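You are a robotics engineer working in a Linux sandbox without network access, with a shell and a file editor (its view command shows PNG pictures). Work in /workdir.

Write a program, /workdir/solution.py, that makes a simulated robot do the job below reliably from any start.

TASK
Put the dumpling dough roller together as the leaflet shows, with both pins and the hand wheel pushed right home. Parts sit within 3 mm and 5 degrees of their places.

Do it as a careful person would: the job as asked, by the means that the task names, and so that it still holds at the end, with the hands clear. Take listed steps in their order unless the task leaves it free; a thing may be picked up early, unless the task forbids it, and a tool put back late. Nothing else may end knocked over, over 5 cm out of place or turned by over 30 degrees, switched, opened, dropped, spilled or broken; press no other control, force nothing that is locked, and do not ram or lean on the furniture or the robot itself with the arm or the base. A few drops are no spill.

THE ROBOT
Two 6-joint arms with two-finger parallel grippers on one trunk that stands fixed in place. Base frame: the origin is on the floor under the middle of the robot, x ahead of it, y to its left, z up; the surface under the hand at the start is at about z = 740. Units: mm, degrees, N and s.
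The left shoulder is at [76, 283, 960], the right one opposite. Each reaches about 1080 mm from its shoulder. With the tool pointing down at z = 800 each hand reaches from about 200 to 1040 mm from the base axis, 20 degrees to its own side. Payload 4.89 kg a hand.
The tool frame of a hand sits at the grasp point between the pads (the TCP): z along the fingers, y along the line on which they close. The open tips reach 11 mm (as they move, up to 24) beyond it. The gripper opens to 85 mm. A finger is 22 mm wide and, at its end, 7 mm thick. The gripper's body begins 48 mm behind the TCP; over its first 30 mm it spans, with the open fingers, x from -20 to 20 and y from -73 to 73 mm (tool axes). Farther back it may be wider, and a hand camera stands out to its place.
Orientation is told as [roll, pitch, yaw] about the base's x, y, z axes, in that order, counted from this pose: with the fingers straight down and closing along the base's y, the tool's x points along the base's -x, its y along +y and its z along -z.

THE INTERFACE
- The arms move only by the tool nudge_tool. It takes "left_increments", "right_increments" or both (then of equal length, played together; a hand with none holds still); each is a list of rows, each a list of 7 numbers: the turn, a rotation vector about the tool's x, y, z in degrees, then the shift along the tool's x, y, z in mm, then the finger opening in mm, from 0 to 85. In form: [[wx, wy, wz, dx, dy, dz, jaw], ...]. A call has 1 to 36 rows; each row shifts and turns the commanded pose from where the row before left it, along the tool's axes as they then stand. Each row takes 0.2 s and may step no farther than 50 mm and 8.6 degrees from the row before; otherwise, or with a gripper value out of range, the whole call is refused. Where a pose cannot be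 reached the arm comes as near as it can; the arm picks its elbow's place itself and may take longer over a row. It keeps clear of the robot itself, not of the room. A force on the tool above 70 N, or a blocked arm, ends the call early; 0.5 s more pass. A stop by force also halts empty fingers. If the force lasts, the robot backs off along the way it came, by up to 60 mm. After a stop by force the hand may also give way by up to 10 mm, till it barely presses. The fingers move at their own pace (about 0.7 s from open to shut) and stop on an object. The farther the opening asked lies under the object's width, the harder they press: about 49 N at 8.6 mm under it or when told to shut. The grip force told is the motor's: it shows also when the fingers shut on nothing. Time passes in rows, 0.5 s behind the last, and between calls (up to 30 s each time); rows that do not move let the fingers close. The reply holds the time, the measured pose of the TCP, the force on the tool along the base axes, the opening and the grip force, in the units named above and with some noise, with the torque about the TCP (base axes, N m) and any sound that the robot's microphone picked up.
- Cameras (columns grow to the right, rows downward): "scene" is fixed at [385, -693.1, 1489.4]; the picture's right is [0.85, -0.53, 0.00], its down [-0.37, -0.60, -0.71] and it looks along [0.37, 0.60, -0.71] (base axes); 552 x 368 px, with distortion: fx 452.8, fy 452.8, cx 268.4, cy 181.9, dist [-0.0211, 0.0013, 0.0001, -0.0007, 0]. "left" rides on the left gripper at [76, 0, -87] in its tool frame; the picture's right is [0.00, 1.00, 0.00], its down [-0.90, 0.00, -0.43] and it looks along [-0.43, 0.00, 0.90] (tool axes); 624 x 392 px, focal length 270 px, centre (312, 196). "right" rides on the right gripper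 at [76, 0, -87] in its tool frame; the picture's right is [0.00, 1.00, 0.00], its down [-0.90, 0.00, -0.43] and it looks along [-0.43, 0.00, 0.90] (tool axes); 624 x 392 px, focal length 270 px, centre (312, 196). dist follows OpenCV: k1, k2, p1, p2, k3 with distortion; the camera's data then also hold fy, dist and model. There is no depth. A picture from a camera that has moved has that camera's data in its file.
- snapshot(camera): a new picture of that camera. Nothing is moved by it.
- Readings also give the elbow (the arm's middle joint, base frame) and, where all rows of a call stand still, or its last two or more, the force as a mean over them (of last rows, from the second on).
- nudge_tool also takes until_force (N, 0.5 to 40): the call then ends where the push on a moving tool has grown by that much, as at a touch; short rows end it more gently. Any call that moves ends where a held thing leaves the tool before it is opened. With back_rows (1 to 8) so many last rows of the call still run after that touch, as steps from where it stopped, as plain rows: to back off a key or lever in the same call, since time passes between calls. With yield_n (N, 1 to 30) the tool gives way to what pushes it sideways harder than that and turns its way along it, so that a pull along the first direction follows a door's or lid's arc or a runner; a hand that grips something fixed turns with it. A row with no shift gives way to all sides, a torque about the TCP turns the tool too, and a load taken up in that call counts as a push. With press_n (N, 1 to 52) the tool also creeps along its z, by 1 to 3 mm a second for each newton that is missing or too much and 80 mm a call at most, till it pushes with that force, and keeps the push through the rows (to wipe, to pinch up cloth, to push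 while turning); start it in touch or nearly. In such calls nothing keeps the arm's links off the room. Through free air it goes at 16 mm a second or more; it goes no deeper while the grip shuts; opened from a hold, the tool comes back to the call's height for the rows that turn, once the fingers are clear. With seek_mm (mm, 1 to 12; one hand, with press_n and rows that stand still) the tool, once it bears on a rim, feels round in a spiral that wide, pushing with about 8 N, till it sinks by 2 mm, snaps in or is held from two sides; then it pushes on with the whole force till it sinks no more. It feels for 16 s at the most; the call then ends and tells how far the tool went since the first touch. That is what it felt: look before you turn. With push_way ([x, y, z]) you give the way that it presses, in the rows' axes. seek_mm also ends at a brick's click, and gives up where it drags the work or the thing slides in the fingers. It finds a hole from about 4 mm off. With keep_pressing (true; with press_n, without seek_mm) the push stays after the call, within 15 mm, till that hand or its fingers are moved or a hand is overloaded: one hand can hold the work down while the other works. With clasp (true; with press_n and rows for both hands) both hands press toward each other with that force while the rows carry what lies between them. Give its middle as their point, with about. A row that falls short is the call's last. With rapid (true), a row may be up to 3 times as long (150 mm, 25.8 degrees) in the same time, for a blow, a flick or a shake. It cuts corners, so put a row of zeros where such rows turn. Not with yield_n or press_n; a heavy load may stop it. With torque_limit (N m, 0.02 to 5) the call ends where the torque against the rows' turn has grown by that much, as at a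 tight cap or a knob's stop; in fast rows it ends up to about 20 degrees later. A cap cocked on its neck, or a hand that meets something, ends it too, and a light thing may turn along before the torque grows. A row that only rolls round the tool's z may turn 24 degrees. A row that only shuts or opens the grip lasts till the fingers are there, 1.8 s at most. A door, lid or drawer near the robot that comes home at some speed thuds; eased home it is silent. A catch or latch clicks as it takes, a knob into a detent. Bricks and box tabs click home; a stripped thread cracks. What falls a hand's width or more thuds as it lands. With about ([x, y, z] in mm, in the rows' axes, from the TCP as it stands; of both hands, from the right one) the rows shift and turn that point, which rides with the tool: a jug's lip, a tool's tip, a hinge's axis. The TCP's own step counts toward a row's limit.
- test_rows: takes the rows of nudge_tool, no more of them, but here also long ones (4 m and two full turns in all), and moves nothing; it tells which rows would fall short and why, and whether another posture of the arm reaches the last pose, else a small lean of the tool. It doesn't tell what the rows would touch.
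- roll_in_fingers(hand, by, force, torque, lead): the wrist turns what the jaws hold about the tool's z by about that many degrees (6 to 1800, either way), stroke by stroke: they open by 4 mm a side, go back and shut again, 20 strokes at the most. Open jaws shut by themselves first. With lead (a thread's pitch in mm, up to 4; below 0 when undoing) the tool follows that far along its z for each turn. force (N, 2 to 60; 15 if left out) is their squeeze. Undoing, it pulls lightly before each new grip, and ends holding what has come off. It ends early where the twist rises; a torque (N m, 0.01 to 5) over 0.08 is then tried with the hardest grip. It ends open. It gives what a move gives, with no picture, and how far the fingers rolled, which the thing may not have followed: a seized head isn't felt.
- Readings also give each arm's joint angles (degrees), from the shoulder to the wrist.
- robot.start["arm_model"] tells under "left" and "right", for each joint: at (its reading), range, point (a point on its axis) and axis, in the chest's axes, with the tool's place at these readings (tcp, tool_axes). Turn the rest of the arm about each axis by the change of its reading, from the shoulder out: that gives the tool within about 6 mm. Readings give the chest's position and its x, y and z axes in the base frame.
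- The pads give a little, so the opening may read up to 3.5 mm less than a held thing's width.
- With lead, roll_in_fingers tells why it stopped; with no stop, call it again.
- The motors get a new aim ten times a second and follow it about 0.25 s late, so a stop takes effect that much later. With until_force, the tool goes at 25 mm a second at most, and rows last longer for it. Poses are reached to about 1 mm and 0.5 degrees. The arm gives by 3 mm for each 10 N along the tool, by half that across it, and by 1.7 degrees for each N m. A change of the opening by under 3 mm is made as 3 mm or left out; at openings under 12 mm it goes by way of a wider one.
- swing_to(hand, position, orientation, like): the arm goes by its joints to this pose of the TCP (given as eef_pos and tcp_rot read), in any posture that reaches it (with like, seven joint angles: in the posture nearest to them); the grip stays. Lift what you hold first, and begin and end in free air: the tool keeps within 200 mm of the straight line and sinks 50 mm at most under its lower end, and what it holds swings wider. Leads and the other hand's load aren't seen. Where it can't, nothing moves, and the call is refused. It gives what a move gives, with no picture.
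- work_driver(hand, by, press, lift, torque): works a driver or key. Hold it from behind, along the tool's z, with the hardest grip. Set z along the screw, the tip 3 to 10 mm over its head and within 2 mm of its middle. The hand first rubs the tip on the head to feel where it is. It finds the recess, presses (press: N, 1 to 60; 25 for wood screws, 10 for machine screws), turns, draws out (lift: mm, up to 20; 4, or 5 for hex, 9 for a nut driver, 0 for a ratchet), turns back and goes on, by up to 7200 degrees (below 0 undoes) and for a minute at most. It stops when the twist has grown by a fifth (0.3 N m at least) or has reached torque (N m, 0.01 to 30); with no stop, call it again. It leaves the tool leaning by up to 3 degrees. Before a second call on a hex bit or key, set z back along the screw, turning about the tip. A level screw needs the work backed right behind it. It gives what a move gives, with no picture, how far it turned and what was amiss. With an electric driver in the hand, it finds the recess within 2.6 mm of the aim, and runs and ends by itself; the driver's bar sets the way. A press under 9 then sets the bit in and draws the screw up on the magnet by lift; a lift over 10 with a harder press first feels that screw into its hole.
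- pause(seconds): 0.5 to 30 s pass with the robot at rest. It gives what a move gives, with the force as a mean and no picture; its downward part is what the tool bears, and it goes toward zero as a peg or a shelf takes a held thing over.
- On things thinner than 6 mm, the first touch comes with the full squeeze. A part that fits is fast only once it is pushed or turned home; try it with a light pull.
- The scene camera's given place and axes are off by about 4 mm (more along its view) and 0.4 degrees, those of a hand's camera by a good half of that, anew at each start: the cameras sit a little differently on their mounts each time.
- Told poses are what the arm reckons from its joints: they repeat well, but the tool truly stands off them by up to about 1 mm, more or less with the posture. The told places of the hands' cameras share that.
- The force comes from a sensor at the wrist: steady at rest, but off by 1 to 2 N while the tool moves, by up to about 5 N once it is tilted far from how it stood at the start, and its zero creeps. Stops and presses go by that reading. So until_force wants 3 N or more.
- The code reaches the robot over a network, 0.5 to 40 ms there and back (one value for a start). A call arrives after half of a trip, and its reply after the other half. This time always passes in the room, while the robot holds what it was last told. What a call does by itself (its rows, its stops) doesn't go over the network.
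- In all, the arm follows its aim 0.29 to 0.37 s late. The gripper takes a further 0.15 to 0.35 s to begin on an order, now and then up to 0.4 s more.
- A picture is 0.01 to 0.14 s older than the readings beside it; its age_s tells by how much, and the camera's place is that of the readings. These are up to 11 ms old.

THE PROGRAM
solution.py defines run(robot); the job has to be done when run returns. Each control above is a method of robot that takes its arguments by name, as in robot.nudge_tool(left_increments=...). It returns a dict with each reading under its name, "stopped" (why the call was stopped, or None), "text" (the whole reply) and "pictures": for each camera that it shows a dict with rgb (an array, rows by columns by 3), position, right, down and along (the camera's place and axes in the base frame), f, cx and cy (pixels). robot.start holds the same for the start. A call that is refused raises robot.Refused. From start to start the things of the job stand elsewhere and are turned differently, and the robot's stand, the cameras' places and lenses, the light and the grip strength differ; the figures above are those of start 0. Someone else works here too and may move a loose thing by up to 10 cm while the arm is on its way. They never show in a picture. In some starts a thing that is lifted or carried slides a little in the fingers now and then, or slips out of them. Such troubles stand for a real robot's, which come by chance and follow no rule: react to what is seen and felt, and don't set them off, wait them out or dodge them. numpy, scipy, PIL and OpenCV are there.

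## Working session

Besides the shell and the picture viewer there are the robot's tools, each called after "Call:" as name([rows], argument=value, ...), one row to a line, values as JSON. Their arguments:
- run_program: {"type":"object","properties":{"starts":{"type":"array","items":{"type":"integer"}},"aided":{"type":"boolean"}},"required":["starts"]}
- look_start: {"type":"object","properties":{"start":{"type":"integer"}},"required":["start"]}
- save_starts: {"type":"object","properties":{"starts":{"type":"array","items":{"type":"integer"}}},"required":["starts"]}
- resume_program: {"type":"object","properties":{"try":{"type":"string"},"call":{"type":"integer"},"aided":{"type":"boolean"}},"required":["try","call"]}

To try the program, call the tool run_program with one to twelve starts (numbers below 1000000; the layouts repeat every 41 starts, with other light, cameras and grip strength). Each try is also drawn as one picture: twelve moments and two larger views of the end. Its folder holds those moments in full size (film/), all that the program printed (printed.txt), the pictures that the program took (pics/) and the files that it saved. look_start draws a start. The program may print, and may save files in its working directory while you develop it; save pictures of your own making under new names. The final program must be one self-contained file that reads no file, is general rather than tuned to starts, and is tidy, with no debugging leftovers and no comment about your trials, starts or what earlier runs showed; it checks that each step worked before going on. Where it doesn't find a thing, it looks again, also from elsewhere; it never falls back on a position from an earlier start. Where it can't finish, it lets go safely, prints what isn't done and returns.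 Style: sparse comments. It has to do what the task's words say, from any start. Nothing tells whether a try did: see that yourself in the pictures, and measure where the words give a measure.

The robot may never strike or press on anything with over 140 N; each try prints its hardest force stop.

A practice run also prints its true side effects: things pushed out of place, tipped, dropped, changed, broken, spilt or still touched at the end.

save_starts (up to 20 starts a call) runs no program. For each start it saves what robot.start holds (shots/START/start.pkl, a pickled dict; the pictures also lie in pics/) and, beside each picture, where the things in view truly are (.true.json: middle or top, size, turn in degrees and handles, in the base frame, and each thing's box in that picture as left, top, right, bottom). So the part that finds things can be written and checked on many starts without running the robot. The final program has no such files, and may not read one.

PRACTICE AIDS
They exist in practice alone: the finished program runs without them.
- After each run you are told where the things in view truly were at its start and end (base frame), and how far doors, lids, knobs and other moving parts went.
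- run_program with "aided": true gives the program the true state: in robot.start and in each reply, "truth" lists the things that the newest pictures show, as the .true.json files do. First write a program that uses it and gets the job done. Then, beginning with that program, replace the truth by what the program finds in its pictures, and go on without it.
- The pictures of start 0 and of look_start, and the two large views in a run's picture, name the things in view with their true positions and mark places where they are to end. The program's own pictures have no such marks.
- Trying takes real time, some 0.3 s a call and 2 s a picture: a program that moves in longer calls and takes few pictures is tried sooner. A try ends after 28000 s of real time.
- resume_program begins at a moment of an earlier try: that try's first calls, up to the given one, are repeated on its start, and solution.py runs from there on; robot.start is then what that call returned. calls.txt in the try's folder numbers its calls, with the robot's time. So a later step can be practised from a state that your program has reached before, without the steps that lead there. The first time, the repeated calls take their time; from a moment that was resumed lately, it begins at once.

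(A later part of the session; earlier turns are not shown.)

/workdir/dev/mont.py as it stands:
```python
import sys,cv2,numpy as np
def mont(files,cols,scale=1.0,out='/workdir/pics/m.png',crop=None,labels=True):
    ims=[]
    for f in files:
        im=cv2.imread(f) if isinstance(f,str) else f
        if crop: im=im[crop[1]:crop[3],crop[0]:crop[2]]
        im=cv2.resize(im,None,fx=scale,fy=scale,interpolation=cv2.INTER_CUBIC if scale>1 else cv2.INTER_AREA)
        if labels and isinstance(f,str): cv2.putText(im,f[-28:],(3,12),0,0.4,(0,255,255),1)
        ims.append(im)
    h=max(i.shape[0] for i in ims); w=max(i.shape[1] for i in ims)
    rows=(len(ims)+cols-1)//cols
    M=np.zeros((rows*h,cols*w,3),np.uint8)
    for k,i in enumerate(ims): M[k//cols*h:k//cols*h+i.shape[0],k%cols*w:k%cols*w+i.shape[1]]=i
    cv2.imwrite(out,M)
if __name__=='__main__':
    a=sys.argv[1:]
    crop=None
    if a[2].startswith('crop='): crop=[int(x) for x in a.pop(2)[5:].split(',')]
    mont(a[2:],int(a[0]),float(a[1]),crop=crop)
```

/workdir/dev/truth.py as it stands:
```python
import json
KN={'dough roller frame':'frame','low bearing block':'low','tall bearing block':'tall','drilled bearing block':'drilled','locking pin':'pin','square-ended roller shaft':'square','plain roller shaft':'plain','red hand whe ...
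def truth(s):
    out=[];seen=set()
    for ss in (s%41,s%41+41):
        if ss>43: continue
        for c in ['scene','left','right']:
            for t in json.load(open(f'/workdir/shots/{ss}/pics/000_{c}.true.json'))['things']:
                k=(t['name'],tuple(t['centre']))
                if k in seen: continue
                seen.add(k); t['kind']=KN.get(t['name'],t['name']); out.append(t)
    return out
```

```bash
cd /workdir && cat src/g_bench.py dev/env.py dev/build.py dev/resume.py; python3 dev/build.py dev
```

```text
# ---------------------------------------------------------------- knowing the bench

SURVEY = [(470, 440, 0, 0), (680, 620, -90, 0), (740, 470, 0, 15), (640, 330, 90, 0),
          (660, 30, 90, 0), (740, 160, -10, 15), (680, 340, -90, 0), (450, 130, 0, 0)]
DETOURS = ((0, 0, 0), (-30, -70, 25), (-40, 60, -25))
GROUPS = (["wheel", "green", "yellow"], 2 * list(BLOCKS), ["square", "plain", "tray"], ["pin", "pin"])
ON_TABLE, BY_FRAME = (1.5, 1.5, 0.6, 1, 1, 2), (1.5, 1.5, 1, 0.15, 0.15, 0.5)


class Trouble(Exception):
    """A step did not go as planned."""


class Bench:
    """The two arms and what is known of the things before them."""

    def __init__(self, robot):
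        self.arms = [Arm(robot, hand) for hand in HANDS]
        self.things, self.top, self.seats, self.tours = [], None, seats(), 0

    @property
    def frame(self):
        return next(t for t in self.things if t.kind == "frame")

    def besides(self, *things):
        return [t for t in self.things if t not in things]

    def other(self, arm):
        return self.arms[arm is self.arms[0]]

    def way_to(self, arm, goal):
        return route(arm, goal, self.besides(arm.load) + self.other(arm).bodies(), arm.load and (arm.load.shape, arm.hold))

    def travel(self, arm, goal, way=None):
        way = way or self.way_to(arm, goal)
        if way is None:
            raise Trouble("no free way for the arm")
        if not arm.go(*way, step=30 if arm.load else 45):
            note("travel stopped", arm.stopped, arm.pose, arm.force)  #DEV
            raise Trouble("the arm was stopped on its way")

    def park(self, arm):
        home = shift(450, 520 * arm.side, 1060) @ DOWN
        if apart(arm.aim, home)[0] < 20:
            return
        for _ in range(4):
            way = self.way_to(arm, home)
            if way:
                break
            note("  backing out")  #DEV
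            arm.go(moved(arm.aim, 30 * (Z if arm.load else -arm.aim[:3, 2])), until_force=10, step=10)
        self.travel(arm, home, way)

    def tour(self):
        """Pictures of the whole bench from above, by each hand that is free; each tour has other viewpoints."""
        pictures, (dx, dy, dyaw) = [], DETOURS[self.tours % len(DETOURS)]
        self.tours += 1
        for arm in self.arms:
            if arm.load:
                continue
            self.park(self.other(arm))
            for k, (x, y, yaw, pitch) in enumerate(SURVEY):
                T = shift(x + dx, (y + dy) * arm.side, 1130) @ turn(Z, (yaw + dyaw) * arm.side) @ turn(Y, -pitch) @ DOWN @ pose(-CAMERA[:3, 3])
                if not np.isfinite(arm.chain.strain(T)):
                    continue
                if arm.aim[2, 3] < 1020 or k == 0:
                    self.travel(arm, T)
                else:
                    arm.go(*arm.sweep(arm.aim, T), jaw=85)
                pictures.append(arm.look())
        return pictures

    def move_frame(self, T):
        change = shift(*T[:2, 3], TABLE) @ turn(Z, heading(T[:2, 0])) @ inv(self.frame.T)
        for thing in [self.frame] + [t for t in self.things if t.built]:
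            thing.T = change @ thing.T

    def missing(self, kinds):
        return [kind for kind, n in Counter(kinds).items() for _ in range(n - sum(t.kind == kind for t in self.things))]

    def belied(self, thing, pictures):
        """Whether new pictures show that a thing has gone; if it has not, its pose is refreshed."""
        others, again = self.besides(thing), Thing(thing.kind, thing.T)
        if sum(p.shows(apply(thing.T, thing.shape.inside), others).mean() for p in pictures
               if np.linalg.norm(p.T[:3, 3] - thing.middle) < 520) < 1.5:
            return False
        settle(again, pictures, others)
        note("  again", thing.kind, thing.score, again.score, *apart(thing.T, again.T))  #DEV
        if again.score < 0.8 * thing.score:
            return True
        if thing is self.frame:
            self.move_frame(again.T)
        else:
            thing.T = again.T
        return False

    def find_furniture(self, pictures):
        """Finds the leaflet's stand, the frame and both boards; adds more pictures where these do not do."""
        for _ in DETOURS:
            volume, fixed = Volume(pictures), []
            for kinds in (["stand"], ["frame"], ["board", "board"]):
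                fixed += find(kinds, volume, fixed)
            if len(fixed) == 4:
                break
            pictures += self.tour()
        else:
            raise Trouble("the frame, the boards and the leaflet are not all to be seen")
        fit(fixed, pictures, [], FLAT, (6, 5, 4, 3, 2.5, 2, 2), slack=0.4, calibrate=True)
        fixed[0].kind, fixed[0].shape = "leaflet", SHAPES["leaflet"]
        fixed[2:] = [Thing(f"{hand} board", shift(*b.T[:2, 3], TABLE) @ turn(Z, heading(b.T[:2, 0]) % 180 - 180))
                     for hand, b in zip(HANDS, sorted(fixed[2:], key=lambda b: -b.T[1, 3]))]
        self.things, self.top = fixed, volume.top

    def survey(self):
        """Looks over the bench and finds whatever is not known, or is no longer where it was."""
        pictures, first = self.tour(), not self.things
        if first:
            self.find_furniture(pictures)
        else:
            loads = [arm.load for arm in self.arms]
            self.things = [t for t in self.things if t.built or t in loads or t.shape.radius > 110 or not self.belied(t, pictures)]
            if self.belied(self.frame, pictures):
                others = [t for t in self.besides(self.frame) if not t.built]
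                for frame in find(["frame"], Volume(pictures, others, self.top), others, 0.3):
                    self.move_frame(frame.T)
        volume = None
        for kinds in filter(None, map(self.missing, GROUPS)):
            volume = Volume(pictures, self.things, self.top) if volume is None or "pin" in kinds else volume
            self.things += find(kinds, volume, self.things)
        if first:
            fit(self.things, pictures, [], [FLAT if t.shape.radius > 110 else (3,) * 6 for t in self.things], (2.5, 2, 2, 2),
                slack=0.4, calibrate=True)
            for arm in self.arms:
                arm.calibrated = True
        note("survey", *[f"{t.kind} {t.score:.2f}" for t in self.things if t.score], self.missing(sum(GROUPS, [])))  #DEV

    def look(self, arm):
        picture = arm.look()
        picture.clear &= ~picture.cover([(t.shape, t.T) for t in self.other(arm).bodies()], 3)
        return picture

    def post(self, arm, part, marks, side, busy=()):
        """Sends the arm where it can watch marks on a part while the other tool passes through the `busy` poses."""
        other = self.other(arm)
        rivals = [t for T in (other.pose, *busy) for t in other.bodies(T)]
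        for T in itertools.islice(lookouts(arm, marks, side, self.besides(part), rivals), 6):
            way = self.way_to(arm, T)
            if way:
                self.travel(arm, T, way)
                note("  posted", apply(T, CAMERA[:3, 3]) - marks.mean(0), side)  #DEV
                return True
        return False

    def sight(self, thing, pictures, spread, axes=None):
        """Fits the thing to close pictures and tells how well it is borne out."""
        others, expected = self.besides(thing), thing.T
        axes = pose(thing.middle) if axes is None else axes
        search(thing, pictures, others, np.array(spread), axes)
        fit([thing], pictures, others, spread, (2.5, 2, 1.5, 1.5), [axes], [expected])
        return judge(thing, pictures, others)

    def measure(self, part, spread, axes, pictures):
        """Fits a part and the frame together. Gives the frame's pose as the first picture has it, and the part's score."""
        others, expected, frames = self.besides(self.frame, part), [self.frame.T, part.T], []
        for picture in pictures:
            frames.append(Thing("frame", self.frame.T))
            search(frames[-1], [picture], others + [part], np.array((2, 2, 1, 0.1, 0.1, 0.6)))
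            fit(frames[-1:], [picture], others + [part], BY_FRAME, (2.5, 2), expected=expected[:1])
            picture.error = inv(picture.T) @ frames[0].T @ inv(frames[-1].T) @ picture.T
        frame = frames[0]
        search(part, pictures, others + [frame], np.array(spread), axes)
        fit([frame, part], pictures, others, [BY_FRAME, spread], (2.5, 2, 1.5, 1.5, 1.5), [pose(frame.middle), axes], expected,
            [0.7, 1.5][:len(pictures)])
        score = judge(part, pictures, others + [frame])
        if judge(frame, pictures, others + [part]) < 0.5:
            note("  no frame", judge(frame, pictures, others + [part]))  #DEV
            raise Trouble("the frame is not where it was")
        if np.any(np.greater(apart(frame.T, self.frame.T), (2.5, 0.8))):
            note("  FRAME MOVED")  #DEV
            self.move_frame(frame.T)
        note("  frame", *[judge(frame, [p], others + [part]) for p in pictures], inv(self.frame.T) @ frame.T, *[p.error[:3, 3] for p in pictures],  #DEV
             "part", *[judge(part, [p], others + [frame]) for p in pictures], inv(axes) @ part.T @ inv(expected[1]) @ axes)  #DEV
        return frame.T, score
import os; os.environ['OMP_NUM_THREADS']=os.environ['OPENBLAS_NUM_THREADS']='1'
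import sys,glob,pickle,time,json
sys.path.insert(0,'/workdir/dev')
for _f in sorted(glob.glob('/workdir/src/*.py')): exec(compile(open(_f).read(),_f,'exec'))
from mont import mont
from truth import truth,KN
np.set_printoptions(precision=2,suppress=True,linewidth=170)
def rundir(run): return sorted(glob.glob(f'/workdir/runs/{run}'))[-1]
def loadlog(run):
    d=rundir(run); out=[]
    with open(d+'/log.pkl','rb') as f:
        while True:
            try: out.append(pickle.load(f))
            except EOFError: break
    files=[f for f in sorted(glob.glob(d+'/pics/*.png'),key=lambda f:int(f.split('/')[-1].split('_')[0])) if '/000_' not in f]
    files=files[len(files)-sum(len(r['pictures']) for n,k,r in out[1:]):]
    for n,kw,rep in out:
        for c,p in rep['pictures'].items():
            p['file']=f'{d}/pics/000_{c}.png' if n=='start' else files.pop(0)
    return out
def withrgb(p): return dict(p,rgb=cv2.imread(p['file'])[...,::-1].copy())
class Fake:
    def __init__(s,start): s.start=dict(start,pictures={c:withrgb(start['pictures'][c]) if c in start['pictures'] and os.path.exists(start['pictures'][c]['file']) else dict(rgb=np.zeros((240,8,3),np.uint8)) for c in HANDS})
def loadpics(run,first=0,last=None,arms=None):
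    L=loadlog(run); arms=arms or {h:Arm(Fake(L[0][2]),h) for h in HANDS}; P=[]; k=0
    for n,kw,rep in L[1:]:
        if n=='snapshot':
            (h,p),=rep['pictures'].items()
            if k>=first and (last is None or k<last): P.append(Picture(withrgb(p),arms[h])); P[-1].file=p['file']; P[-1].eef=arms[h].pose
            k+=1
        elif 'left_width' in rep:
            for a in arms.values(): a.read(rep)
    return arms,P
def draw(p,things,k=2,crop=None,gamma=.7,col=(255,0,255)):
    im=cv2.resize((255*(cv2.imread(p.file)/255.)**gamma).astype(np.uint8),None,fx=k,fy=k,interpolation=cv2.INTER_CUBIC)
    for t in things:
        s=p.edges(t,[o for o in things if o is not t])
        if s is None: continue
        for u,n in zip(s[1],s[2]):
            d=n[::-1]*(1,-1)*.6
            cv2.line(im,tuple(((u-d+.5)*k*8-4).astype(int)),tuple(((u+d+.5)*k*8-4).astype(int)),col,1,cv2.LINE_AA,3)
    return im if crop is None else im[int(crop[1]*k):int(crop[3]*k),int(crop[0]*k):int(crop[2]*k)]
PAL={'table':(60,110,60),'board':(130,70,70),'brass':(0,200,255),'wood':(30,80,150),'red':(0,0,255),'green':(0,255,0),'pale':(255,255,255),'dark':(200,0,200)}
def classes(p): return (np.clip(sum(p.maps[c][...,None]/255.*np.array(v) for c,v in PAL.items()),0,255)*(.3+.7*(p.clear>0))[...,None]).astype(np.uint8)
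def world(s):
    arms,P=loadpics(f'012_start{s}'); P=P[1:9]+P[10:]
    th,m,er,top=pickle.load(open(f'/workdir/dev/world{s}.pkl','rb'))
    for h in HANDS: arms[h].mount=m[h]
    for p,e in zip(P,er): p.error=e
    return arms,P,[Thing(*t) for t in th],top
def around(P,T,at,n=3,w=60):
    probe=Thing('low',pose(at)); out=[]
    for p in best_views(probe,P,[],n):
        u=np.clip(p.project(np.array(at,float)),w,(624-w,392-w)).astype(int); c=(u[0]-w,u[1]-w,u[0]+w,u[1]+w)
        out.append(draw(p,T,3,c))
    return out
def states(run):
    out=[]
    with open(rundir(run)+'/states.pkl','rb') as f:
        while True:
            try: out.append(pickle.load(f))
            except EOFError: break
    return out
def revive(st,start):
    job=Job.__new__(Job); job.things=[]; job.top=st['top']; job.seats=seats(); job.tours=1; job.arms=[Arm(start,h) for h in HANDS]
    for d in st['things']: t=Thing(d['kind'],d['T']); vars(t).update(d); job.things.append(t)
    for a,d in zip(job.arms,st['arms']): vars(a).update(d); a.load=None if d['load'] is None else job.things[d['load']]; a.grip=d.get('grip') and Move(**dict(d['grip'],arm=a))
    for s,i in zip(job.seats,st['seats']): s.part=None if i is None else job.things[i]
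    return job
def note(*a): print(*[untwist(v).round(1) if isinstance(v,np.ndarray) and v.shape==(4,4) else round(v,2) if isinstance(v,float) else v for v in a])
def scene(run,name,pics):
    """job at the last state called name; pictures by number p (as in notes)"""
    L=loadlog(run); S=states(run); st=S[name] if isinstance(name,int) else [s for s in S if s['name'].startswith(name)][-1]; job=revive(st,Fake(L[0][2])); P={}; k=0
    for n,kw,rep in L[1:]:
        if n=='snapshot':
            k+=1; (h,p),=rep['pictures'].items()
            if k in pics: P[k]=Picture(withrgb(p),job.arms[HANDS.index(h)]); P[k].file=p['file']; P[k].truth=rep.get('truth'); P[k].told_eef=P[k].arm.told
        elif 'left_width' in rep:
            for a in job.arms: a.read(rep)
    return job,[P[k] for k in pics]
import sys,glob
def source(main=None):
    fs=sorted(glob.glob('/workdir/src/*.py'))
    return ''.join(open(f).read() for f in fs)+(open(main).read() if main else '')
if __name__=='__main__':
    a=sys.argv[1:]
    s=source()
    if a and a[0]=='dev': s+=open('/workdir/dev/hook.py').read()+''.join(open(f).read() for f in a[1:])
    else: s=''.join(l for l in s.splitlines(True) if not l.rstrip().endswith('#DEV'))
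    compile(s,'solution.py','exec'); open('/workdir/solution.py','w').write(s); print(s.count('\n'),'lines')
"""python3 dev/resume.py run state(name|index) [extra.py]: builds a solution that goes on from a kept state"""
exec(open('/workdir/dev/env.py').read())
import base64,subprocess
run,name=sys.argv[1:3]; S=states(run)
st=S[int(name)] if name.lstrip('-').isdigit() else [s for s in S if s['name'].startswith(name)][0]
open('/tmp/resume_main.py','w').write(f'''
_job_init = Job.__init__
def _init(job, robot):
    import pickle, base64
    st = pickle.loads(base64.b64decode({base64.b64encode(pickle.dumps(st))!r}))
    _calls[0] = st['call']
    robot.start = dict(robot.start, pictures={{h: dict(rgb=np.zeros((240, 8, 3), np.uint8)) for h in HANDS}})
    _job_init(job, robot); job.top = st['top']
    for d in st['things']: t = Thing(d['kind'], d['T']); vars(t).update(d); job.things.append(t)
    for a, d in zip(job.arms, st['arms']): vars(a).update(d); a.load = None if d['load'] is None else job.things[d['load']]; a.grip = d.get('grip') and Move(**dict(d['grip'], arm=a))
    for s, i in zip(job.seats, st['seats']): s.part = None if i is None else job.things[i]
    job.survey = lambda first=[1], s=job.survey: first.pop() if first else s()
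Job.__init__ = _init
''')
subprocess.run(['python3','/workdir/dev/build.py','dev','/tmp/resume_main.py']+sys.argv[3:],cwd='/workdir'); print('resume',rundir(run).split('/')[-1],'call',st['call'],st['name'])
1794 lines
```

Call:
run_program(starts=[0,10], aided=true)

```text
start 0: the program ran to its end; ended at 968 s after 439 calls; force stops 0; side effects: none; picture: runs/021_start0/film.png
truly, at the start (base frame, mm): dough roller frame middle [745.0, 51.0, 813.0], turned -112.0 degrees; low bearing block middle [577.0, 415.0, 755.0], turned -90.0 degrees; tall bearing block middle [577.0, 340.0, 769.0], turned -90.0 degrees; drilled bearing block middle [577.0, 265.0, 762.0], turned -90.0 degrees; locking pin middle [593.0, -293.0, 767.0], turned -93.0 degrees; low bearing block middle [708.0, 469.0, 754.0], turned 40.0 degrees; tall bearing block middle [788.0, 313.0, 769.0], turned 35.0 degrees; drilled bearing block middle [804.0, 243.0, 762.0], turned 69.0 degrees; locking pin middle [590.0, -351.0, 767.0], turned -93.0 degrees; square-ended roller shaft middle [730.0, 339.0, 776.0], turned -90.0 degrees; plain roller shaft middle [857.0, 441.0, 767.0], turned 153.0 degrees; red hand wheel middle [938.0, -235.0, 753.0], turned 161.0 degrees; flour tray middle [559.0, -221.0, 759.0], turned -7.0 degrees; yellow guard plate middle [696.0, -193.0, 806.0], turned -93.0 degrees; green outlet plate middle [785.0, -198.0, 806.0], turned -93.0 degrees; grey parts board middle [695.0, 340.0, 758.0], turned -90.0 degrees
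truly, at the end (base frame, mm): dough roller frame middle [745.0, 51.0, 813.0], turned -112.0 degrees; tall bearing block middle [766.0, 102.0, 834.0], turned -112.0 degrees; drilled bearing block middle [766.0, 103.0, 871.0], turned -112.0 degrees; locking pin middle [714.0, 3.0, 874.0], turned -113.0 degrees; low bearing block middle [724.0, -1.0, 804.0], turned -112.0 degrees; tall bearing block middle [724.0, -2.0, 834.0], turned 68.0 degrees; drilled bearing block middle [724.0, -1.0, 871.0], turned 68.0 degrees; locking pin middle [757.0, 107.0, 874.0], turned -112.0 degrees; square-ended roller shaft middle [741.0, 43.0, 812.0], turned -112.0 degrees; plain roller shaft middle [747.0, 56.0, 856.0], turned -112.0 degrees; red hand wheel middle [938.0, -235.0, 753.0], turned 161.0 degrees; flour tray middle [745.0, 53.0, 762.0], turned -111.0 degrees; yellow guard plate middle [696.0, -196.0, 806.0], turned -93.0 degrees; green outlet plate middle [730.0, -94.0, 752.0], turned -38.0 degrees; grey parts board middle [695.0, 340.0, 758.0], turned -90.0 degrees
Stopped: no grip serves for the green plate.
Not in place: green plate, yellow plate, hand wheel.

start 10: the program ran to its end; ended at 1165 s after 488 calls; force stops 0; side effects: none; picture: runs/021_start10/film.png
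truly, at the start (base frame, mm): dough roller frame middle [763.0, -146.0, 813.0], turned 14.0 degrees; low bearing block middle [577.0, 265.0, 755.0], turned -90.0 degrees; tall bearing block middle [640.0, 203.0, 769.0], turned 170.0 degrees; drilled bearing block middle [577.0, 115.0, 762.0], turned -90.0 degrees; locking pin middle [504.0, -399.0, 749.0], turned -11.0 degrees; low bearing block middle [652.0, 265.0, 755.0], turned -90.0 degrees; tall bearing block middle [681.0, 338.0, 762.0], turned -176.0 degrees; drilled bearing block middle [817.0, 45.0, 755.0], turned -105.0 degrees; locking pin middle [562.0, -437.0, 760.0], turned 6.0 degrees; square-ended roller shaft middle [730.0, 189.0, 776.0], turned -90.0 degrees; plain roller shaft middle [847.0, 244.0, 768.0], turned 90.0 degrees; red hand wheel middle [780.0, -464.0, 806.0], turned -90.0 degrees; flour tray middle [634.0, -321.0, 759.0], turned 177.0 degrees; yellow guard plate middle [695.0, -325.0, 806.0], turned -90.0 degrees; green outlet plate middle [785.0, -325.0, 806.0], turned -90.0 degrees; grey parts board middle [695.0, 190.0, 758.0], turned -90.0 degrees
truly, at the end (base frame, mm): dough roller frame middle [759.0, -85.0, 813.0], turned -54.0 degrees; drilled bearing block middle [791.0, -130.0, 871.0], turned -55.0 degrees; locking pin middle [719.0, -46.0, 874.0], turned -54.0 degrees; low bearing block middle [792.0, -130.0, 804.0], turned 126.0 degrees; tall bearing block middle [792.0, -130.0, 834.0], turned 126.0 degrees; locking pin middle [784.0, -136.0, 874.0], turned -54.0 degrees; square-ended roller shaft middle [763.0, -91.0, 812.0], turned -54.0 degrees; plain roller shaft middle [756.0, -80.0, 856.0], turned -54.0 degrees; red hand wheel middle [819.0, -169.0,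 811.0], turned -54.0 degrees; flour tray middle [758.0, -85.0, 760.0], turned 126.0 degrees; yellow guard plate middle [735.0, -102.0, 849.0], turned 126.0 degrees; green outlet plate middle [784.0, -67.0, 849.0], turned -54.0 degrees; grey parts board middle [696.0, -390.0, 763.0], turned -90.0 degrees
The dough roller is assembled.
```

```bash
cd /workdir && cat runs/021_start0/notes.txt | cut -c1-220
```

```text
c34 p16 t67 survey leaflet 0.81 frame 0.78 wheel 0.99 yellow 0.93 green 0.89 drilled 0.76 drilled 0.76 low 0.73 tall 0.68 low 0.65 tall 0.67 square 0.72 tray 0.66 plain 0.65 pin 0.95 pin 0.85 []
c34 p16 t67   chain l0 l0
c34 p16 t67   chain l0 l0
c34 p16 t67   chain l3 l0
c34 p16 t67   chain r5 r0
c34 p16 t67   chain r5 r0
c34 p16 t67   chain r0 r0
c34 p16 t67   chain r0 r0
c34 p16 t67   chain r59 r30
c34 p16 t67 awkward [0.6 0.0 0.0 0.0 0.0 0.1 0.0 8.6]
c34 p16 t67   chain l0 l0
c34 p16 t67   chain l0 l0
c34 p16 t67   chain l3 l0
c34 p16 t67   chain r5 r0
c34 p16 t67   chain r5 r0
c34 p16 t67   chain r0 r0
c34 p16 t67   chain r0 r0
c34 p16 t67   chain r59 r30
c34 p16 t67   chain l0 l0
c34 p16 t67   chain l0 l0
c34 p16 t67   chain l3 l0
c34 p16 t67   chain r5 r0
c34 p16 t67   chain r5 r0
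c34 p16 t67   chain r0 r0
c34 p16 t67   chain r0 r0
c34 p16 t67   chain r59 r30
c34 p16 t67   chain l0 l0
c34 p16 t67   chain l0 l0
c34 p16 t67   chain l3 l0
c34 p16 t67   chain r5 r20
c34 p16 t67   chain r5 r0
c34 p16 t67   chain r0 r0
c34 p16 t67   chain r0 r0
c34 p16 t67   chain r59 r30
c34 p16 t67   chain l0 l0
c34 p16 t67   chain l0 l0
c34 p16 t67   chain l3 l0
c34 p16 t67   chain r5 r0
c34 p16 t67   chain r5 r0
c34 p16 t67   chain r15 r15
c34 p16 t67   chain r0 r0
c34 p16 t67   chain r59 r69 r73 r45
c34 p16 t67   options 9.29 [744.2 50.5 -111.9] 10.19 [704.2 10.5 -111.9] 11.39 [744.2 50.5 -141.9] 22.30 [744.2 50.5 -81.9]
c34 p16 t67   chain l0 l0
c34 p16 t67 flour tray 0.55 left short 0 at [558.3 -221.9 759.7] G [-11.0 0.0 16.5 0.0 180.0 0.0]
c38 p17 t110   pick 0.67 0.66 [0.6 1.0 -0.3 0.4 0.1 0.6]
c42 p17 t117   lifted 1.00 [0.0 -0.5 -1.6]
c42 p17 t117   chain l0 l0
c42 p17 t117  flour tray 0.00 left short 0
c44 p18 t124   frame 0.68 [0.3 -0.2 0.5 0.0 -0.0 -0.0] [0.1 -0.1 -0.1] part 0.73 [-0.7 -0.0 2.1 0.3 -1.8 0.4]
c48 p18 t134   in 2.67 0 [0.5 0.2 -0.3] [0.8 0.3 2.7 0.1 -0.0 0.0]
c49 p18 t151   TEXT the left tool went since the first touch: [-0.5, 1.2, -1.8]
c49 p18 t151   felt 0.48 [4.3 -1.9 7.0] [-0.5 -0.3 0.5 0.4 1.3 1.2]
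c52 p19 t155   frame 0.74 [0.4 -0.1 0.8 0.1 -0.0 -0.1] [0.3 -0.2 0.3] part 0.65 [0.0 -0.1 -0.7 -0.3 -0.2 0.5]
c52 p19 t155   seated [0.65] [-0.3 0.0 -1.5 -0.4 -0.2 0.6]
c52 p19 t155   chain l2 l0
c52 p19 t155   chain l16 l0
c52 p19 t155 low block on the gear side 2.60 left short 16 at [575.6 415.2 755.4] G [0.0 0.0 22.5 127.3 -127.3 0.0]
c55 p20 t165   pick 0.71 0.73 [0.6 0.8 0.0 1.4 -0.5 0.1]
c59 p20 t171   lifted 0.40 [-0.2 -0.3 -1.5]
c59 p20 t171   chain l1 l0
c59 p20 t171  low block on the gear side 2.00 left short 16
c60 p20 t174   TEXT heard: thud
c60 p20 t174   TEXT stopped in row 12 (left hand): the held thing left the tool; the commanded pose is now the measured one
c60 p20 t174 travel stopped stopped in row 12 (left hand): the held thing left the tool; the commanded pose is now the measured one [633.5 369.1 971.6 6.7 179.5 1.9] [-0.3 -0.1 -0.1]
c60 p20 t174 TROUBLE the arm was stopped on its way
c95 p36 t242   again wheel 0.99 1.01 1.74 0.52
c95 p36 t242   again yellow 0.93 0.92 0.75 0.24
c95 p36 t242   again green 0.89 0.91 0.58 0.07
c95 p36 t242   again drilled 0.76 0.74 0.77 1.82
c95 p36 t242   again drilled 0.76 0.75 0.85 1.59
c95 p36 t242   again tall 0.68 0.72 1.04 1.38
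c95 p36 t242   again low 0.65 0.68 0.61 2.66
c95 p36 t242   again tall 0.67 0.71 1.09 1.22
c95 p36 t242   again square 0.72 0.64 1.06 8.94
c95 p36 t242   again plain 0.65 0.65 1.48 6.91
c95 p36 t242   again pin 0.95 0.92 0.95 10.02
c95 p36 t242   again pin 0.85 0.86 0.91 1.80
c95 p36 t242   again frame 0.78 0.89 0.22 0.04
c95 p36 t242 survey leaflet 0.81 frame 0.78 wheel 0.99 yellow 0.93 green 0.89 drilled 0.76 drilled 0.76 tall 0.68 low 0.65 tall 0.67 square 0.72 tray 0.65 plain 0.65 pin 0.95 pin 0.85 low 0.71 []
c95 p36 t242   chain l13 l0
c95 p36 t242   chain l1 l0
c95 p36 t242 low block on the gear side 2.60 left short 16 at [612.5 389.6 755.2] G [0.0 0.0 22.5 127.3 -127.3 0.0]
c99 p37 t257   pick 0.71 0.71 [-0.2 0.5 -0.1 -0.3 -0.0 0.3]
c103 p37 t263   lifted 0.40 [-0.4 -0.6 -1.7]
c103 p37 t263   chain l1 l0
c103 p37 t263  low block on the gear side 2.00 left short 16
c105 p38 t271   frame 0.90 [0.1 0.1 0.8 0.0 0.0 -0.1] [0.0 -0.2 0.2] part 0.76 [-0.6 -0.0 1.2 -0.0 1.7 0.0]
c107 p38 t273   in 89.86 16 [0.4 -0.0 1.2] [-0.8 -0.3 89.9 -0.2 -0.2 0.2]
c109 p39 t274   frame 0.89 [0.5 -0.1 0.7 0.0 0.0 -0.1] [0.0 -0.1 0.3] part 0.74 [-0.2 0.0 0.2 -0.0 -0.1 0.0]
c111 p39 t277   in 89.91 16 [0.3 0.3 0.2] [0.6 -0.1 89.9 0.3 0.1 -0.2]
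c112 p39 t287   TEXT the left tool went since the first touch: [1.4, -0.2, -80.1]
c112 p39 t287   felt 9.61 [0.6 -0.4 -0.3] [0.3 1.1 9.6 0.3 0.1 -0.2]
c116 p39 t297   posted [47.5 177.3 49.2] [-0.4 -0.9 -0.0]
c117 p40 t297   frame 0.91 [-1.5 -0.2 0.4 0.0 -0.0 -0.1] [-0.3 -0.5 0.2] part 0.58 [0.0 0.3 0.2 -0.1 1.0 -0.3]
c117 p40 t297   frame 0.91 [-1.4 -0.1 0.5 0.0 -0.0 -0.1] [-0.4 -0.4 0.3] part 0.57 [-0.0 0.3 -5.1 -0.2 0.9 -0.3]
c117 p40 t297   frame 0.91 [-1.4 -0.2 0.7 0.0 -0.0 -0.1] [-0.5 -0.3 0.3] part 0.57 [-0.0 0.3 -10.6 -0.1 0.7 0.2]
c117 p40 t297   frame 0.86 [-1.4 0.0 0.1 0.1 -0.1 0.0] [-0.1 -0.4 0.4] part 0.10 [-0.0 0.2 6.2 -0.3 0.0 0.2]
c117 p40 t297   seated [0.58, 0.57, 0.57, 0.1] [1.5 0.4 -0.1 -0.2 1.1 -0.2]
c117 p40 t297   chain l13 l0
c117 p40 t297 low block on the wheel side 2.69 left short 16 at [706.8 467.7 754.5] G [0.0 0.0 22.5 127.3 127.3 -0.0]
c121 p41 t310   pick 0.71 0.65 [-0.9 -0.6 0.0 0.2 -1.2 -0.2]
c125 p41 t317   lifted 0.40 [-0.6 -0.9 -1.7]
c125 p41 t317   chain l14 l0
c125 p41 t317  low block on the wheel side 2.00 left short 16
c127 p42 t324   frame 0.89 [0.0 -0.2 0.4 -0.0 0.1 -0.1] [-0.1 -0.1 0.1] part 0.75 [-1.0 0.0 0.7 -0.0 -0.3 -0.0]
c129 p43 t326   frame 0.89 [0.1 -0.1 0.5 -0.0 0.0 -0.1] [-0.1 -0.1 0.2] part 0.75 [-0.1 0.0 0.2 -0.0 -0.3 -0.0]
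c131 p43 t328   in 89.53 16 [0.6 0.0 0.0] [-0.2 0.8 89.5 0.1 0.1 -0.1]
c133 p44 t329   frame 0.89 [-0.2 0.0 0.5 -0.0 0.0 -0.1] [-0.1 -0.2 0.2] part 0.75 [-0.5 0.0 0.2 -0.0 1.8 0.0]
c135 p44 t332   in 90.03 16 [0.5 -0.4 -1.8] [0.2 -0.5 90.0 0.1 -0.1 0.2]
c136 p44 t341   TEXT the left tool went since the first touch: [0.5, -0.8, -79.7]
c136 p44 t341   felt 10.43 [0.1 -0.4 -0.9] [-0.2 -1.5 10.4 0.1 -0.1 0.2]
c140 p44 t352   posted [-53.8 -200.8 120.0] [-0.4 -0.9 -0.0]
c141 p45 t352   frame 0.81 [0.8 -0.6 0.2 -0.0 0.0 0.1] [-0.0 0.0 0.1] part 0.65 [-0.0 0.0 -1.1 0.4 0.3 -1.0]
c141 p45 t352   frame 0.81 [0.8 -0.6 0.3 -0.0 0.0 0.1] [-0.0 0.2 0.1] part 0.65 [0.0 0.1 -6.0 0.4 0.2 -0.9]
c141 p45 t352   frame 0.81 [0.7 -0.6 0.5 -0.0 0.0 0.1] [-0.1 0.3 0.1] part 0.65 [0.1 0.1 -11.1 0.4 0.3 -0.9]
c141 p45 t352   frame 0.77 [0.7 -0.1 0.2 -0.0 0.0 0.1] [-0.4 0.1 0.2] part 0.18 [0.1 -0.2 -1.1 0.3 0.1 0.3]
c141 p45 t352   seated [0.65, 0.65, 0.65, 0.18] [-0.8 0.6 -0.9 0.4 0.1 -0.9]
c141 p45 t352   chain l9 l0
c141 p45 t352 square-ended roller 0.04 left short 0 at [728.7 347.7 777.0] G [-3.0 0.0 11.0 0.0 180.0 0.0]
c145 p46 t363   pick 0.69 0.72 [-0.2 0.2 0.5 -0.2 0.9 -0.4]
c149 p46 t370   lifted -0.40 [-0.9 0.2 -4.4]
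c149 p46 t370   chain l9 l0
c149 p46 t370  square-ended roller 0.00 left short 0
c151 p47 t377   frame 0.79 [0.5 0.0 0.7 0.1 -0.0 -0.0] [0.0 -0.2 0.3] part 0.53 [0.6 -0.0 0.2 -0.0 -0.6 0.0]
c153 p47 t383   in 1.69 0 [0.5 -0.7 -1.5] [-0.4 0.2 1.7 -0.1 0.2 0.0]
c156 p48 t386   frame 0.77 [0.6 0.0 0.6 0.1 -0.0 -0.1] [-0.0 -0.0 0.4] part 0.65 [-0.1 0.0 2.0 0.1 0.7 0.0]
c156 p48 t386   seated [0.65] [-0.7 0.0 1.4 -0.0 0.7 0.1]
c156 p48 t386   chain l2 l0
c156 p48 t386   chain l2 l0
c156 p48 t386 tall block on the gear side 0.00 left short 0 at [575.7 339.1 769.4] G [-0.0 0.0 28.5 127.3 127.3 -0.0]
c159 p49 t394   pick 0.68 0.68 [0.7 -0.7 0.0 -1.2 -0.5 -0.6]
c163 p49 t400   lifted 0.40 [-0.6 -0.7 -3.7]
c163 p49 t400   chain l0 l0
c163 p49 t400  tall block on the gear side 0.00 left short 0
c165 p50 t407   frame 0.90 [0.5 -0.2 0.5 0.0 0.0 -0.1] [0.1 -0.0 0.2] part 0.74 [-0.1 0.0 0.8 -0.0 -1.0 0.0]
c167 p50 t410   in 74.43 0 [0.6 -0.1 -2.4] [0.1 0.2 74.4 -0.1 0.0 -0.1]
c169 p51 t411   frame 0.88 [0.4 -0.3 0.6 -0.0 -0.0 -0.1] [0.0 -0.1 0.2] part 0.73 [-0.5 0.0 0.4 -0.0 0.5 0.0]
c171 p51 t414   in 73.62 0 [0.9 0.4 -3.0] [0.6 -0.7 73.6 0.3 -0.2 -0.1]
c172 p51 t425   TEXT the left tool went since the first touch: [0.3, -0.4, -0.2]
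c172 p51 t425   TEXT stopped in row 2 (left hand): it sank and bears again, or is held from two sides; the commanded pose is now the measured one
c172 p51 t425   felt -0.98 [0.1 -0.4 -3.0] [-0.3 -1.2 -1.0 0.6 -0.1 0.2]
c175 p52 t428   frame 0.92 [-0.3 -0.2 0.7 0.0 0.0 -0.1] [0.5 -0.1 0.3] part 0.65 [0.3 0.0 1.0 0.0 -0.3 0.3]
c175 p52 t428   seated [0.65] [0.5 0.1 0.3 -0.0 -0.3 0.4]
c175 p52 t428   chain l2 l0
c175 p52 t428 tall block on the wheel side 0.00 left short 0 at [787.5 312.3 768.6] G [-0.0 -0.0 -28.5 -0.0 -0.0 -90.0]
c178 p53 t434   pick 0.71 0.67 [0.0 0.2 -0.2 -0.1 -1.3 -0.9]
c182 p53 t441   lifted 0.40 [-0.6 -0.1 -3.3]
c182 p53 t441   chain l1 l0
c182 p53 t441  tall block on the wheel side 0.00 left short 0
c184 p54 t448   frame 0.88 [-0.1 -0.0 0.5 -0.0 0.0 -0.1] [0.0 0.0 0.0] part 0.75 [0.5 -0.0 2.0 -0.0 0.1 -0.0]
c186 p54 t450   in 74.56 0 [0.5 -0.5 -1.6] [-0.3 -0.4 -74.6 -0.0 -0.0 -0.2]
c188 p55 t451   frame 0.90 [-0.0 -0.4 0.4 -0.0 0.1 -0.0] [0.1 -0.1 0.2] part 0.74 [-0.5 -0.0 0.2 0.0 0.8 0.0]
c190 p55 t457   in -0.24 0 [0.3 0.0 -1.5] [0.5 0.4 0.2 -0.2 0.1 0.3]
c193 p56 t460   frame 0.92 [0.2 -0.3 0.6 -0.0 0.0 -0.1] [-0.1 -0.2 0.2] part 0.66 [-0.1 0.1 -0.4 -0.1 -0.5 -0.3]
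c193 p56 t460   seated [0.66] [-0.3 0.5 -0.9 -0.1 -0.6 -0.2]
c193 p56 t460   chain l4 l0
c193 p56 t460 plain roller 0.01 left short 0 at [850.3 443.5 766.9] G [-3.0 0.0 11.0 0.0 180.0 0.0]
c196 p57 t470   pick 0.55 0.65 [-0.3 -0.2 1.1 0.1 -0.3 0.4]
c200 p57 t476   lifted -0.90 [-0.1 0.0 -4.7]
c200 p57 t476   chain l4 l0
c200 p57 t476  plain roller 0.00 left short 0
c203 p58 t487   frame 0.83 [0.4 0.2 0.4 0.1 -0.0 -0.0] [0.1 -0.2 0.2] part 0.60 [-0.2 -0.0 -0.9 0.0 0.8 -0.0]
c205 p58 t492   in 2.28 0 [0.2 0.3 -3.5] [0.5 0.4 2.3 0.0 0.2 -0.2]
c206 p58 t493   on 1.75 [0.3 -0.5 -2.1] [0.5 0.7 1.8 0.2 0.6 -0.1]
c209 p59 t496   frame 0.87 [-0.0 -0.3 0.6 0.1 -0.1 -0.1] [-0.3 -0.7 0.1] part 0.64 [0.3 0.2 1.9 -0.0 0.9 -0.3]
c209 p59 t496   seated [0.64] [0.4 0.6 1.3 -0.1 0.9 -0.2]
c209 p59 t496   chain l2 l0
c209 p59 t496   chain l2 l0
c209 p59 t496 drilled block on the gear side 1.10 left short 4 at [575.5 264.4 763.3] G [-0.0 0.0 29.5 127.3 127.3 -0.0]
c212 p60 t505   pick 0.76 0.76 [0.2 -0.6 -0.2 -1.4 0.3 -0.4]
c216 p60 t512   lifted 0.40 [0.1 -0.1 -2.2]
c216 p60 t512   chain l0 l0
c216 p60 t512  drilled block on the gear side 0.50 left short 4
c218 p61 t518   frame 0.88 [0.3 0.1 0.9 -0.0 0.0 -0.0] [0.0 0.0 -0.1] part 0.78 [-0.2 0.0 4.4 0.0 0.5 0.0]
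c220 p62 t519   frame 0.88 [0.1 -0.1 0.6 0.0 0.0 -0.1] [0.1 -0.1 0.1] part 0.79 [-0.3 -0.0 1.1 -0.0 -0.7 0.0]
c220 p62 t519   SLID [-0.6 -0.0 5.5 -0.0 -0.2 0.0]
c220 p62 t519   chain l1 l0
c220 p62 t519  drilled block on the gear side 0.00 left short 0
c222 p63 t520   frame 0.87 [0.2 -0.2 0.5 0.0 0.0 0.0] [0.0 -0.1 0.2] part 0.80 [-0.1 0.0 -0.1 0.0 0.5 0.0]
c224 p63 t524   in -0.99 0 [0.2 -0.2 0.7] [0.5 -0.6 -1.0 0.1 0.2 0.3]
c227 p64 t528   frame 0.88 [0.3 0.4 0.5 0.0 0.0 -0.0] [0.0 0.2 0.4] part 0.84 [-0.0 -0.2 0.9 -0.1 0.8 0.3]
c227 p64 t528   seated [0.84] [-0.4 -0.7 0.3 -0.1 0.8 0.4]
c227 p64 t528   chain l2 l0
c227 p64 t528 drilled block on the wheel side 1.10 left short 4 at [803.0 243.3 762.4] G [-0.0 0.0 29.5 127.3 -127.3 0.0]
c230 p65 t532   pick 0.75 0.76 [0.5 0.8 -0.1 -0.0 -1.2 0.9]
c234 p65 t539   lifted 0.40 [-0.2 0.2 -2.0]
c234 p65 t539   chain l1 l0
c234 p65 t539  drilled block on the wheel side 0.50 left short 4
c236 p66 t546   frame 0.86 [-0.2 -0.2 0.3 -0.1 0.0 -0.0] [0.0 -0.1 0.0] part 0.82 [-1.2 -0.0 0.8 0.0 1.3 0.0]
c238 p66 t548   in 30.46 4 [0.2 -0.0 -1.6] [0.2 0.2 30.5 -0.2 -0.1 -0.1]
c240 p67 t549   frame 0.87 [-0.2 0.0 0.3 -0.0 0.0 -0.1] [0.0 -0.1 0.1] part 0.84 [-0.2 -0.0 0.2 0.0 0.0 -0.0]
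c242 p67 t552   in 30.54 4 [0.6 -0.4 -1.7] [-0.5 -0.8 30.5 0.2 0.3 -0.0]
c243 p67 t561   TEXT the left tool went since the first touch: [0.6, -1.1, -30.7]
c243 p67 t561   TEXT stopped in row 2 (left hand): it sank and bears again, or is held from two sides; the commanded pose is now the measured one
c243 p67 t561   felt -0.63 [-0.1 -1.2 0.6] [-0.0 1.3 -0.6 1.7 0.8 -0.0]
c247 p68 t565   frame 0.88 [0.1 -0.4 0.3 -0.0 0.0 -0.1] [-0.5 -0.3 0.0] part 0.86 [-0.3 0.2 -0.8 -0.8 -0.2 0.0]
c247 p68 t565   frame 0.88 [0.2 0.0 0.4 -0.0 0.0 -0.1] [-0.5 0.1 0.1] part 0.86 [-0.3 -0.1 -3.8 0.3 -0.2 0.2]
c247 p68 t565   seated [0.86, 0.86] [-0.4 0.6 -1.1 -0.8 -0.2 0.1]
c247 p68 t565   chain r1 r0
c247 p68 t565   chain l1 l0
c247 p68 t565 pin on the gear side 0.00 right short 0 at [590.1 -351.6 766.5] G [0.0 -43.0 14.6 127.3 -127.3 0.0]
c251 p69 t576   pick 0.88 0.95 [-0.1 0.8 -0.4 1.0 -0.0 -0.1]
c255 p69 t583   lifted -0.30 [1.1 -0.2 -1.2]
c255 p69 t583   chain r1 r0
c255 p69 t583  pin on the gear side 0.00 right short 0
c256 p69 t586   TEXT heard: thud
c256 p69 t586   TEXT stopped in row 9 (right hand): the held thing left the tool; the commanded pose is now the measured one
c256 p69 t586 travel stopped stopped in row 9 (right hand): the held thing left the tool; the commanded pose is now the measured one [577.0 -317.1 965.4 8.2 179.7 0.6] [-0.1 0.1 0.2]
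c256 p69 t586 TROUBLE the arm was stopped on its way
c291 p85 t653   again wheel 0.99 1.01 0.94 0.19
c291 p85 t653   again yellow 0.93 0.93 1.54 0.12
c291 p85 t653   again green 0.89 0.87 0.37 0.13
c291 p85 t653   again pin 0.85 0.93 0.41 2.20
c291 p85 t653   again frame 0.78 0.90 0.30 0.03
c291 p85 t653 survey leaflet 0.81 frame 0.78 wheel 0.99 yellow 0.93 green 0.89 drilled 0.84 drilled 0.86 tall 0.65 low 0.65 tall 0.66 square 0.65 tray 0.65 plain 0.64 pin 0.85 low 0.58 pin 0.97 []
c291 p85 t653   chain l1 l0
c291 p85 t653   chain l1 l0
c291 p85 t653 pin on the gear side 0.00 left short 0 at [538.7 -329.8 752.9] G [0.0 -43.0 14.6 127.3 -127.3 0.0]
c296 p86 t672   pick 0.67 0.97 [-0.8 0.0 -0.5 0.7 0.0 0.4]
c300 p86 t679   lifted 0.30 [-0.4 0.4 -0.2]
c300 p86 t679   chain l1 l0
c300 p86 t679  pin on the gear side 0.00 left short 0
c303 p87 t689   frame 0.78 [-0.2 0.3 0.4 0.0 -0.0 0.2] [0.2 -0.1 -0.2] part 0.59 [-1.0 -0.0 2.6 0.0 -0.1 0.0]
c305 p87 t694   in 23.52 0 [-0.0 0.9 -3.2] [-0.3 -23.5 -0.9 0.1 0.3 0.0]
c306 p87 t696   on -1.87 [0.6 -4.2 -1.3] [0.1 1.9 -1.7 0.0 0.3 -0.1]
c310 p88 t701   frame 0.81 [0.3 0.2 0.6 0.0 0.0 0.1] [-0.0 -0.0 -0.1] part 0.43 [-0.0 0.5 -0.2 1.4 -0.0 -0.0]
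c310 p88 t701   seated [0.43] [-0.4 0.5 -0.9 1.4 -0.0 -0.1]
c310 p88 t701   chain l1 l0
c310 p88 t701 pin on the wheel side 0.00 left short 0 at [593.4 -293.8 766.8] G [0.0 -43.0 14.6 127.3 -127.3 0.0]
c313 p89 t707   pick 0.79 0.85 [-0.8 -0.3 -0.3 0.6 -0.0 -0.0]
c317 p89 t714   lifted 0.30 [-0.2 -0.5 -0.6]
c317 p89 t714   chain l1 l0
c317 p89 t714  pin on the wheel side 0.00 left short 0
c319 p90 t721   frame 0.72 [-0.5 0.3 0.5 0.0 0.0 -0.1] [0.1 -0.3 -0.1] part 0.56 [-1.7 -0.0 1.7 0.0 -1.2 -0.0]
c321 p90 t727   in 16.55 0 [0.2 0.9 -3.7] [0.0 -16.6 -1.4 -0.0 -0.2 -0.1]
c322 p90 t728   on -2.10 [0.1 -0.8 -6.5] [-0.2 2.1 -1.9 -0.4 -0.2 -0.1]
c326 p91 t733   frame 0.78 [-0.1 0.1 0.5 0.1 0.0 -0.1] [-0.1 0.0 -0.2] part 0.41 [-0.1 0.2 -0.2 1.4 -0.0 -0.2]
c326 p91 t733   seated [0.41] [-0.0 0.3 -0.8 1.3 -0.0 -0.1]
c326 p91 t733   chain r0 r0
c326 p91 t733 green plate 0.10 right short 0 at [785.1 -199.4 807.4] G [0.0 0.0 60.6 0.0 180.0 0.0]
c330 p92 t746   pick 0.88 0.89 [-0.2 -0.0 -0.1 -0.2 -0.5 0.2]
c334 p92 t753   lifted -0.10 [0.3 -0.1 -0.5]
c334 p92 t753   chain r1 r0
c334 p92 t753  green plate 0.10 right short 0
c335 p92 t757   TEXT heard: thud
c335 p92 t757   TEXT stopped in row 20 (right hand): the held thing left the tool; the commanded pose is now the measured one
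c335 p92 t757 travel stopped stopped in row 20 (right hand): the held thing left the tool; the commanded pose is now the measured one [779.3 18.6 1050.5 147.6 102.7 -0.1] [0.3 -0.3 -0.2]
c335 p92 t757 TROUBLE the arm was stopped on its way
c370 p108 t828   again wheel 0.99 1.03 0.22 0.58
c370 p108 t828   again yellow 0.93 0.92 3.20 0.30
c370 p108 t828   again frame 0.78 0.75 0.27 0.05
c370 p108 t828 survey leaflet 0.81 frame 0.78 wheel 0.99 yellow 0.93 drilled 0.84 drilled 0.86 tall 0.65 low 0.65 tall 0.66 square 0.65 tray 0.65 plain 0.64 pin 0.41 low 0.58 pin 0.43 green 0.89 []
c370 p108 t828 TROUBLE no grip serves for the green plate
c404 p124 t897   again wheel 0.99 1.03 0.68 0.44
c404 p124 t897   again yellow 0.93 0.95 0.85 0.21
c404 p124 t897   again green 0.89 0.82 0.29 0.12
c404 p124 t897   again frame 0.78 0.74 0.14 0.09
c404 p124 t897 survey leaflet 0.81 frame 0.78 wheel 0.99 yellow 0.93 drilled 0.84 drilled 0.86 tall 0.65 low 0.65 tall 0.66 square 0.65 tray 0.65 plain 0.64 pin 0.41 low 0.58 pin 0.43 green 0.89 []
c404 p124 t897 TROUBLE no grip serves for the green plate
c438 p140 t964   again wheel 0.99 1.02 0.45 0.42
c438 p140 t964   again yellow 0.93 0.93 1.63 0.30
c438 p140 t964   again green 0.89 0.93 0.65 1.32
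c438 p140 t964   again frame 0.78 0.78 0.13 0.00
c438 p140 t964 survey leaflet 0.81 frame 0.78 wheel 0.99 yellow 0.93 drilled 0.84 drilled 0.86 tall 0.65 low 0.65 tall 0.66 square 0.65 tray 0.65 plain 0.64 pin 0.41 low 0.58 pin 0.43 green 0.89 []
c438 p140 t964 TROUBLE no grip serves for the green plate
c438 p140 t964 GAVE UP no grip serves for the green plate
```

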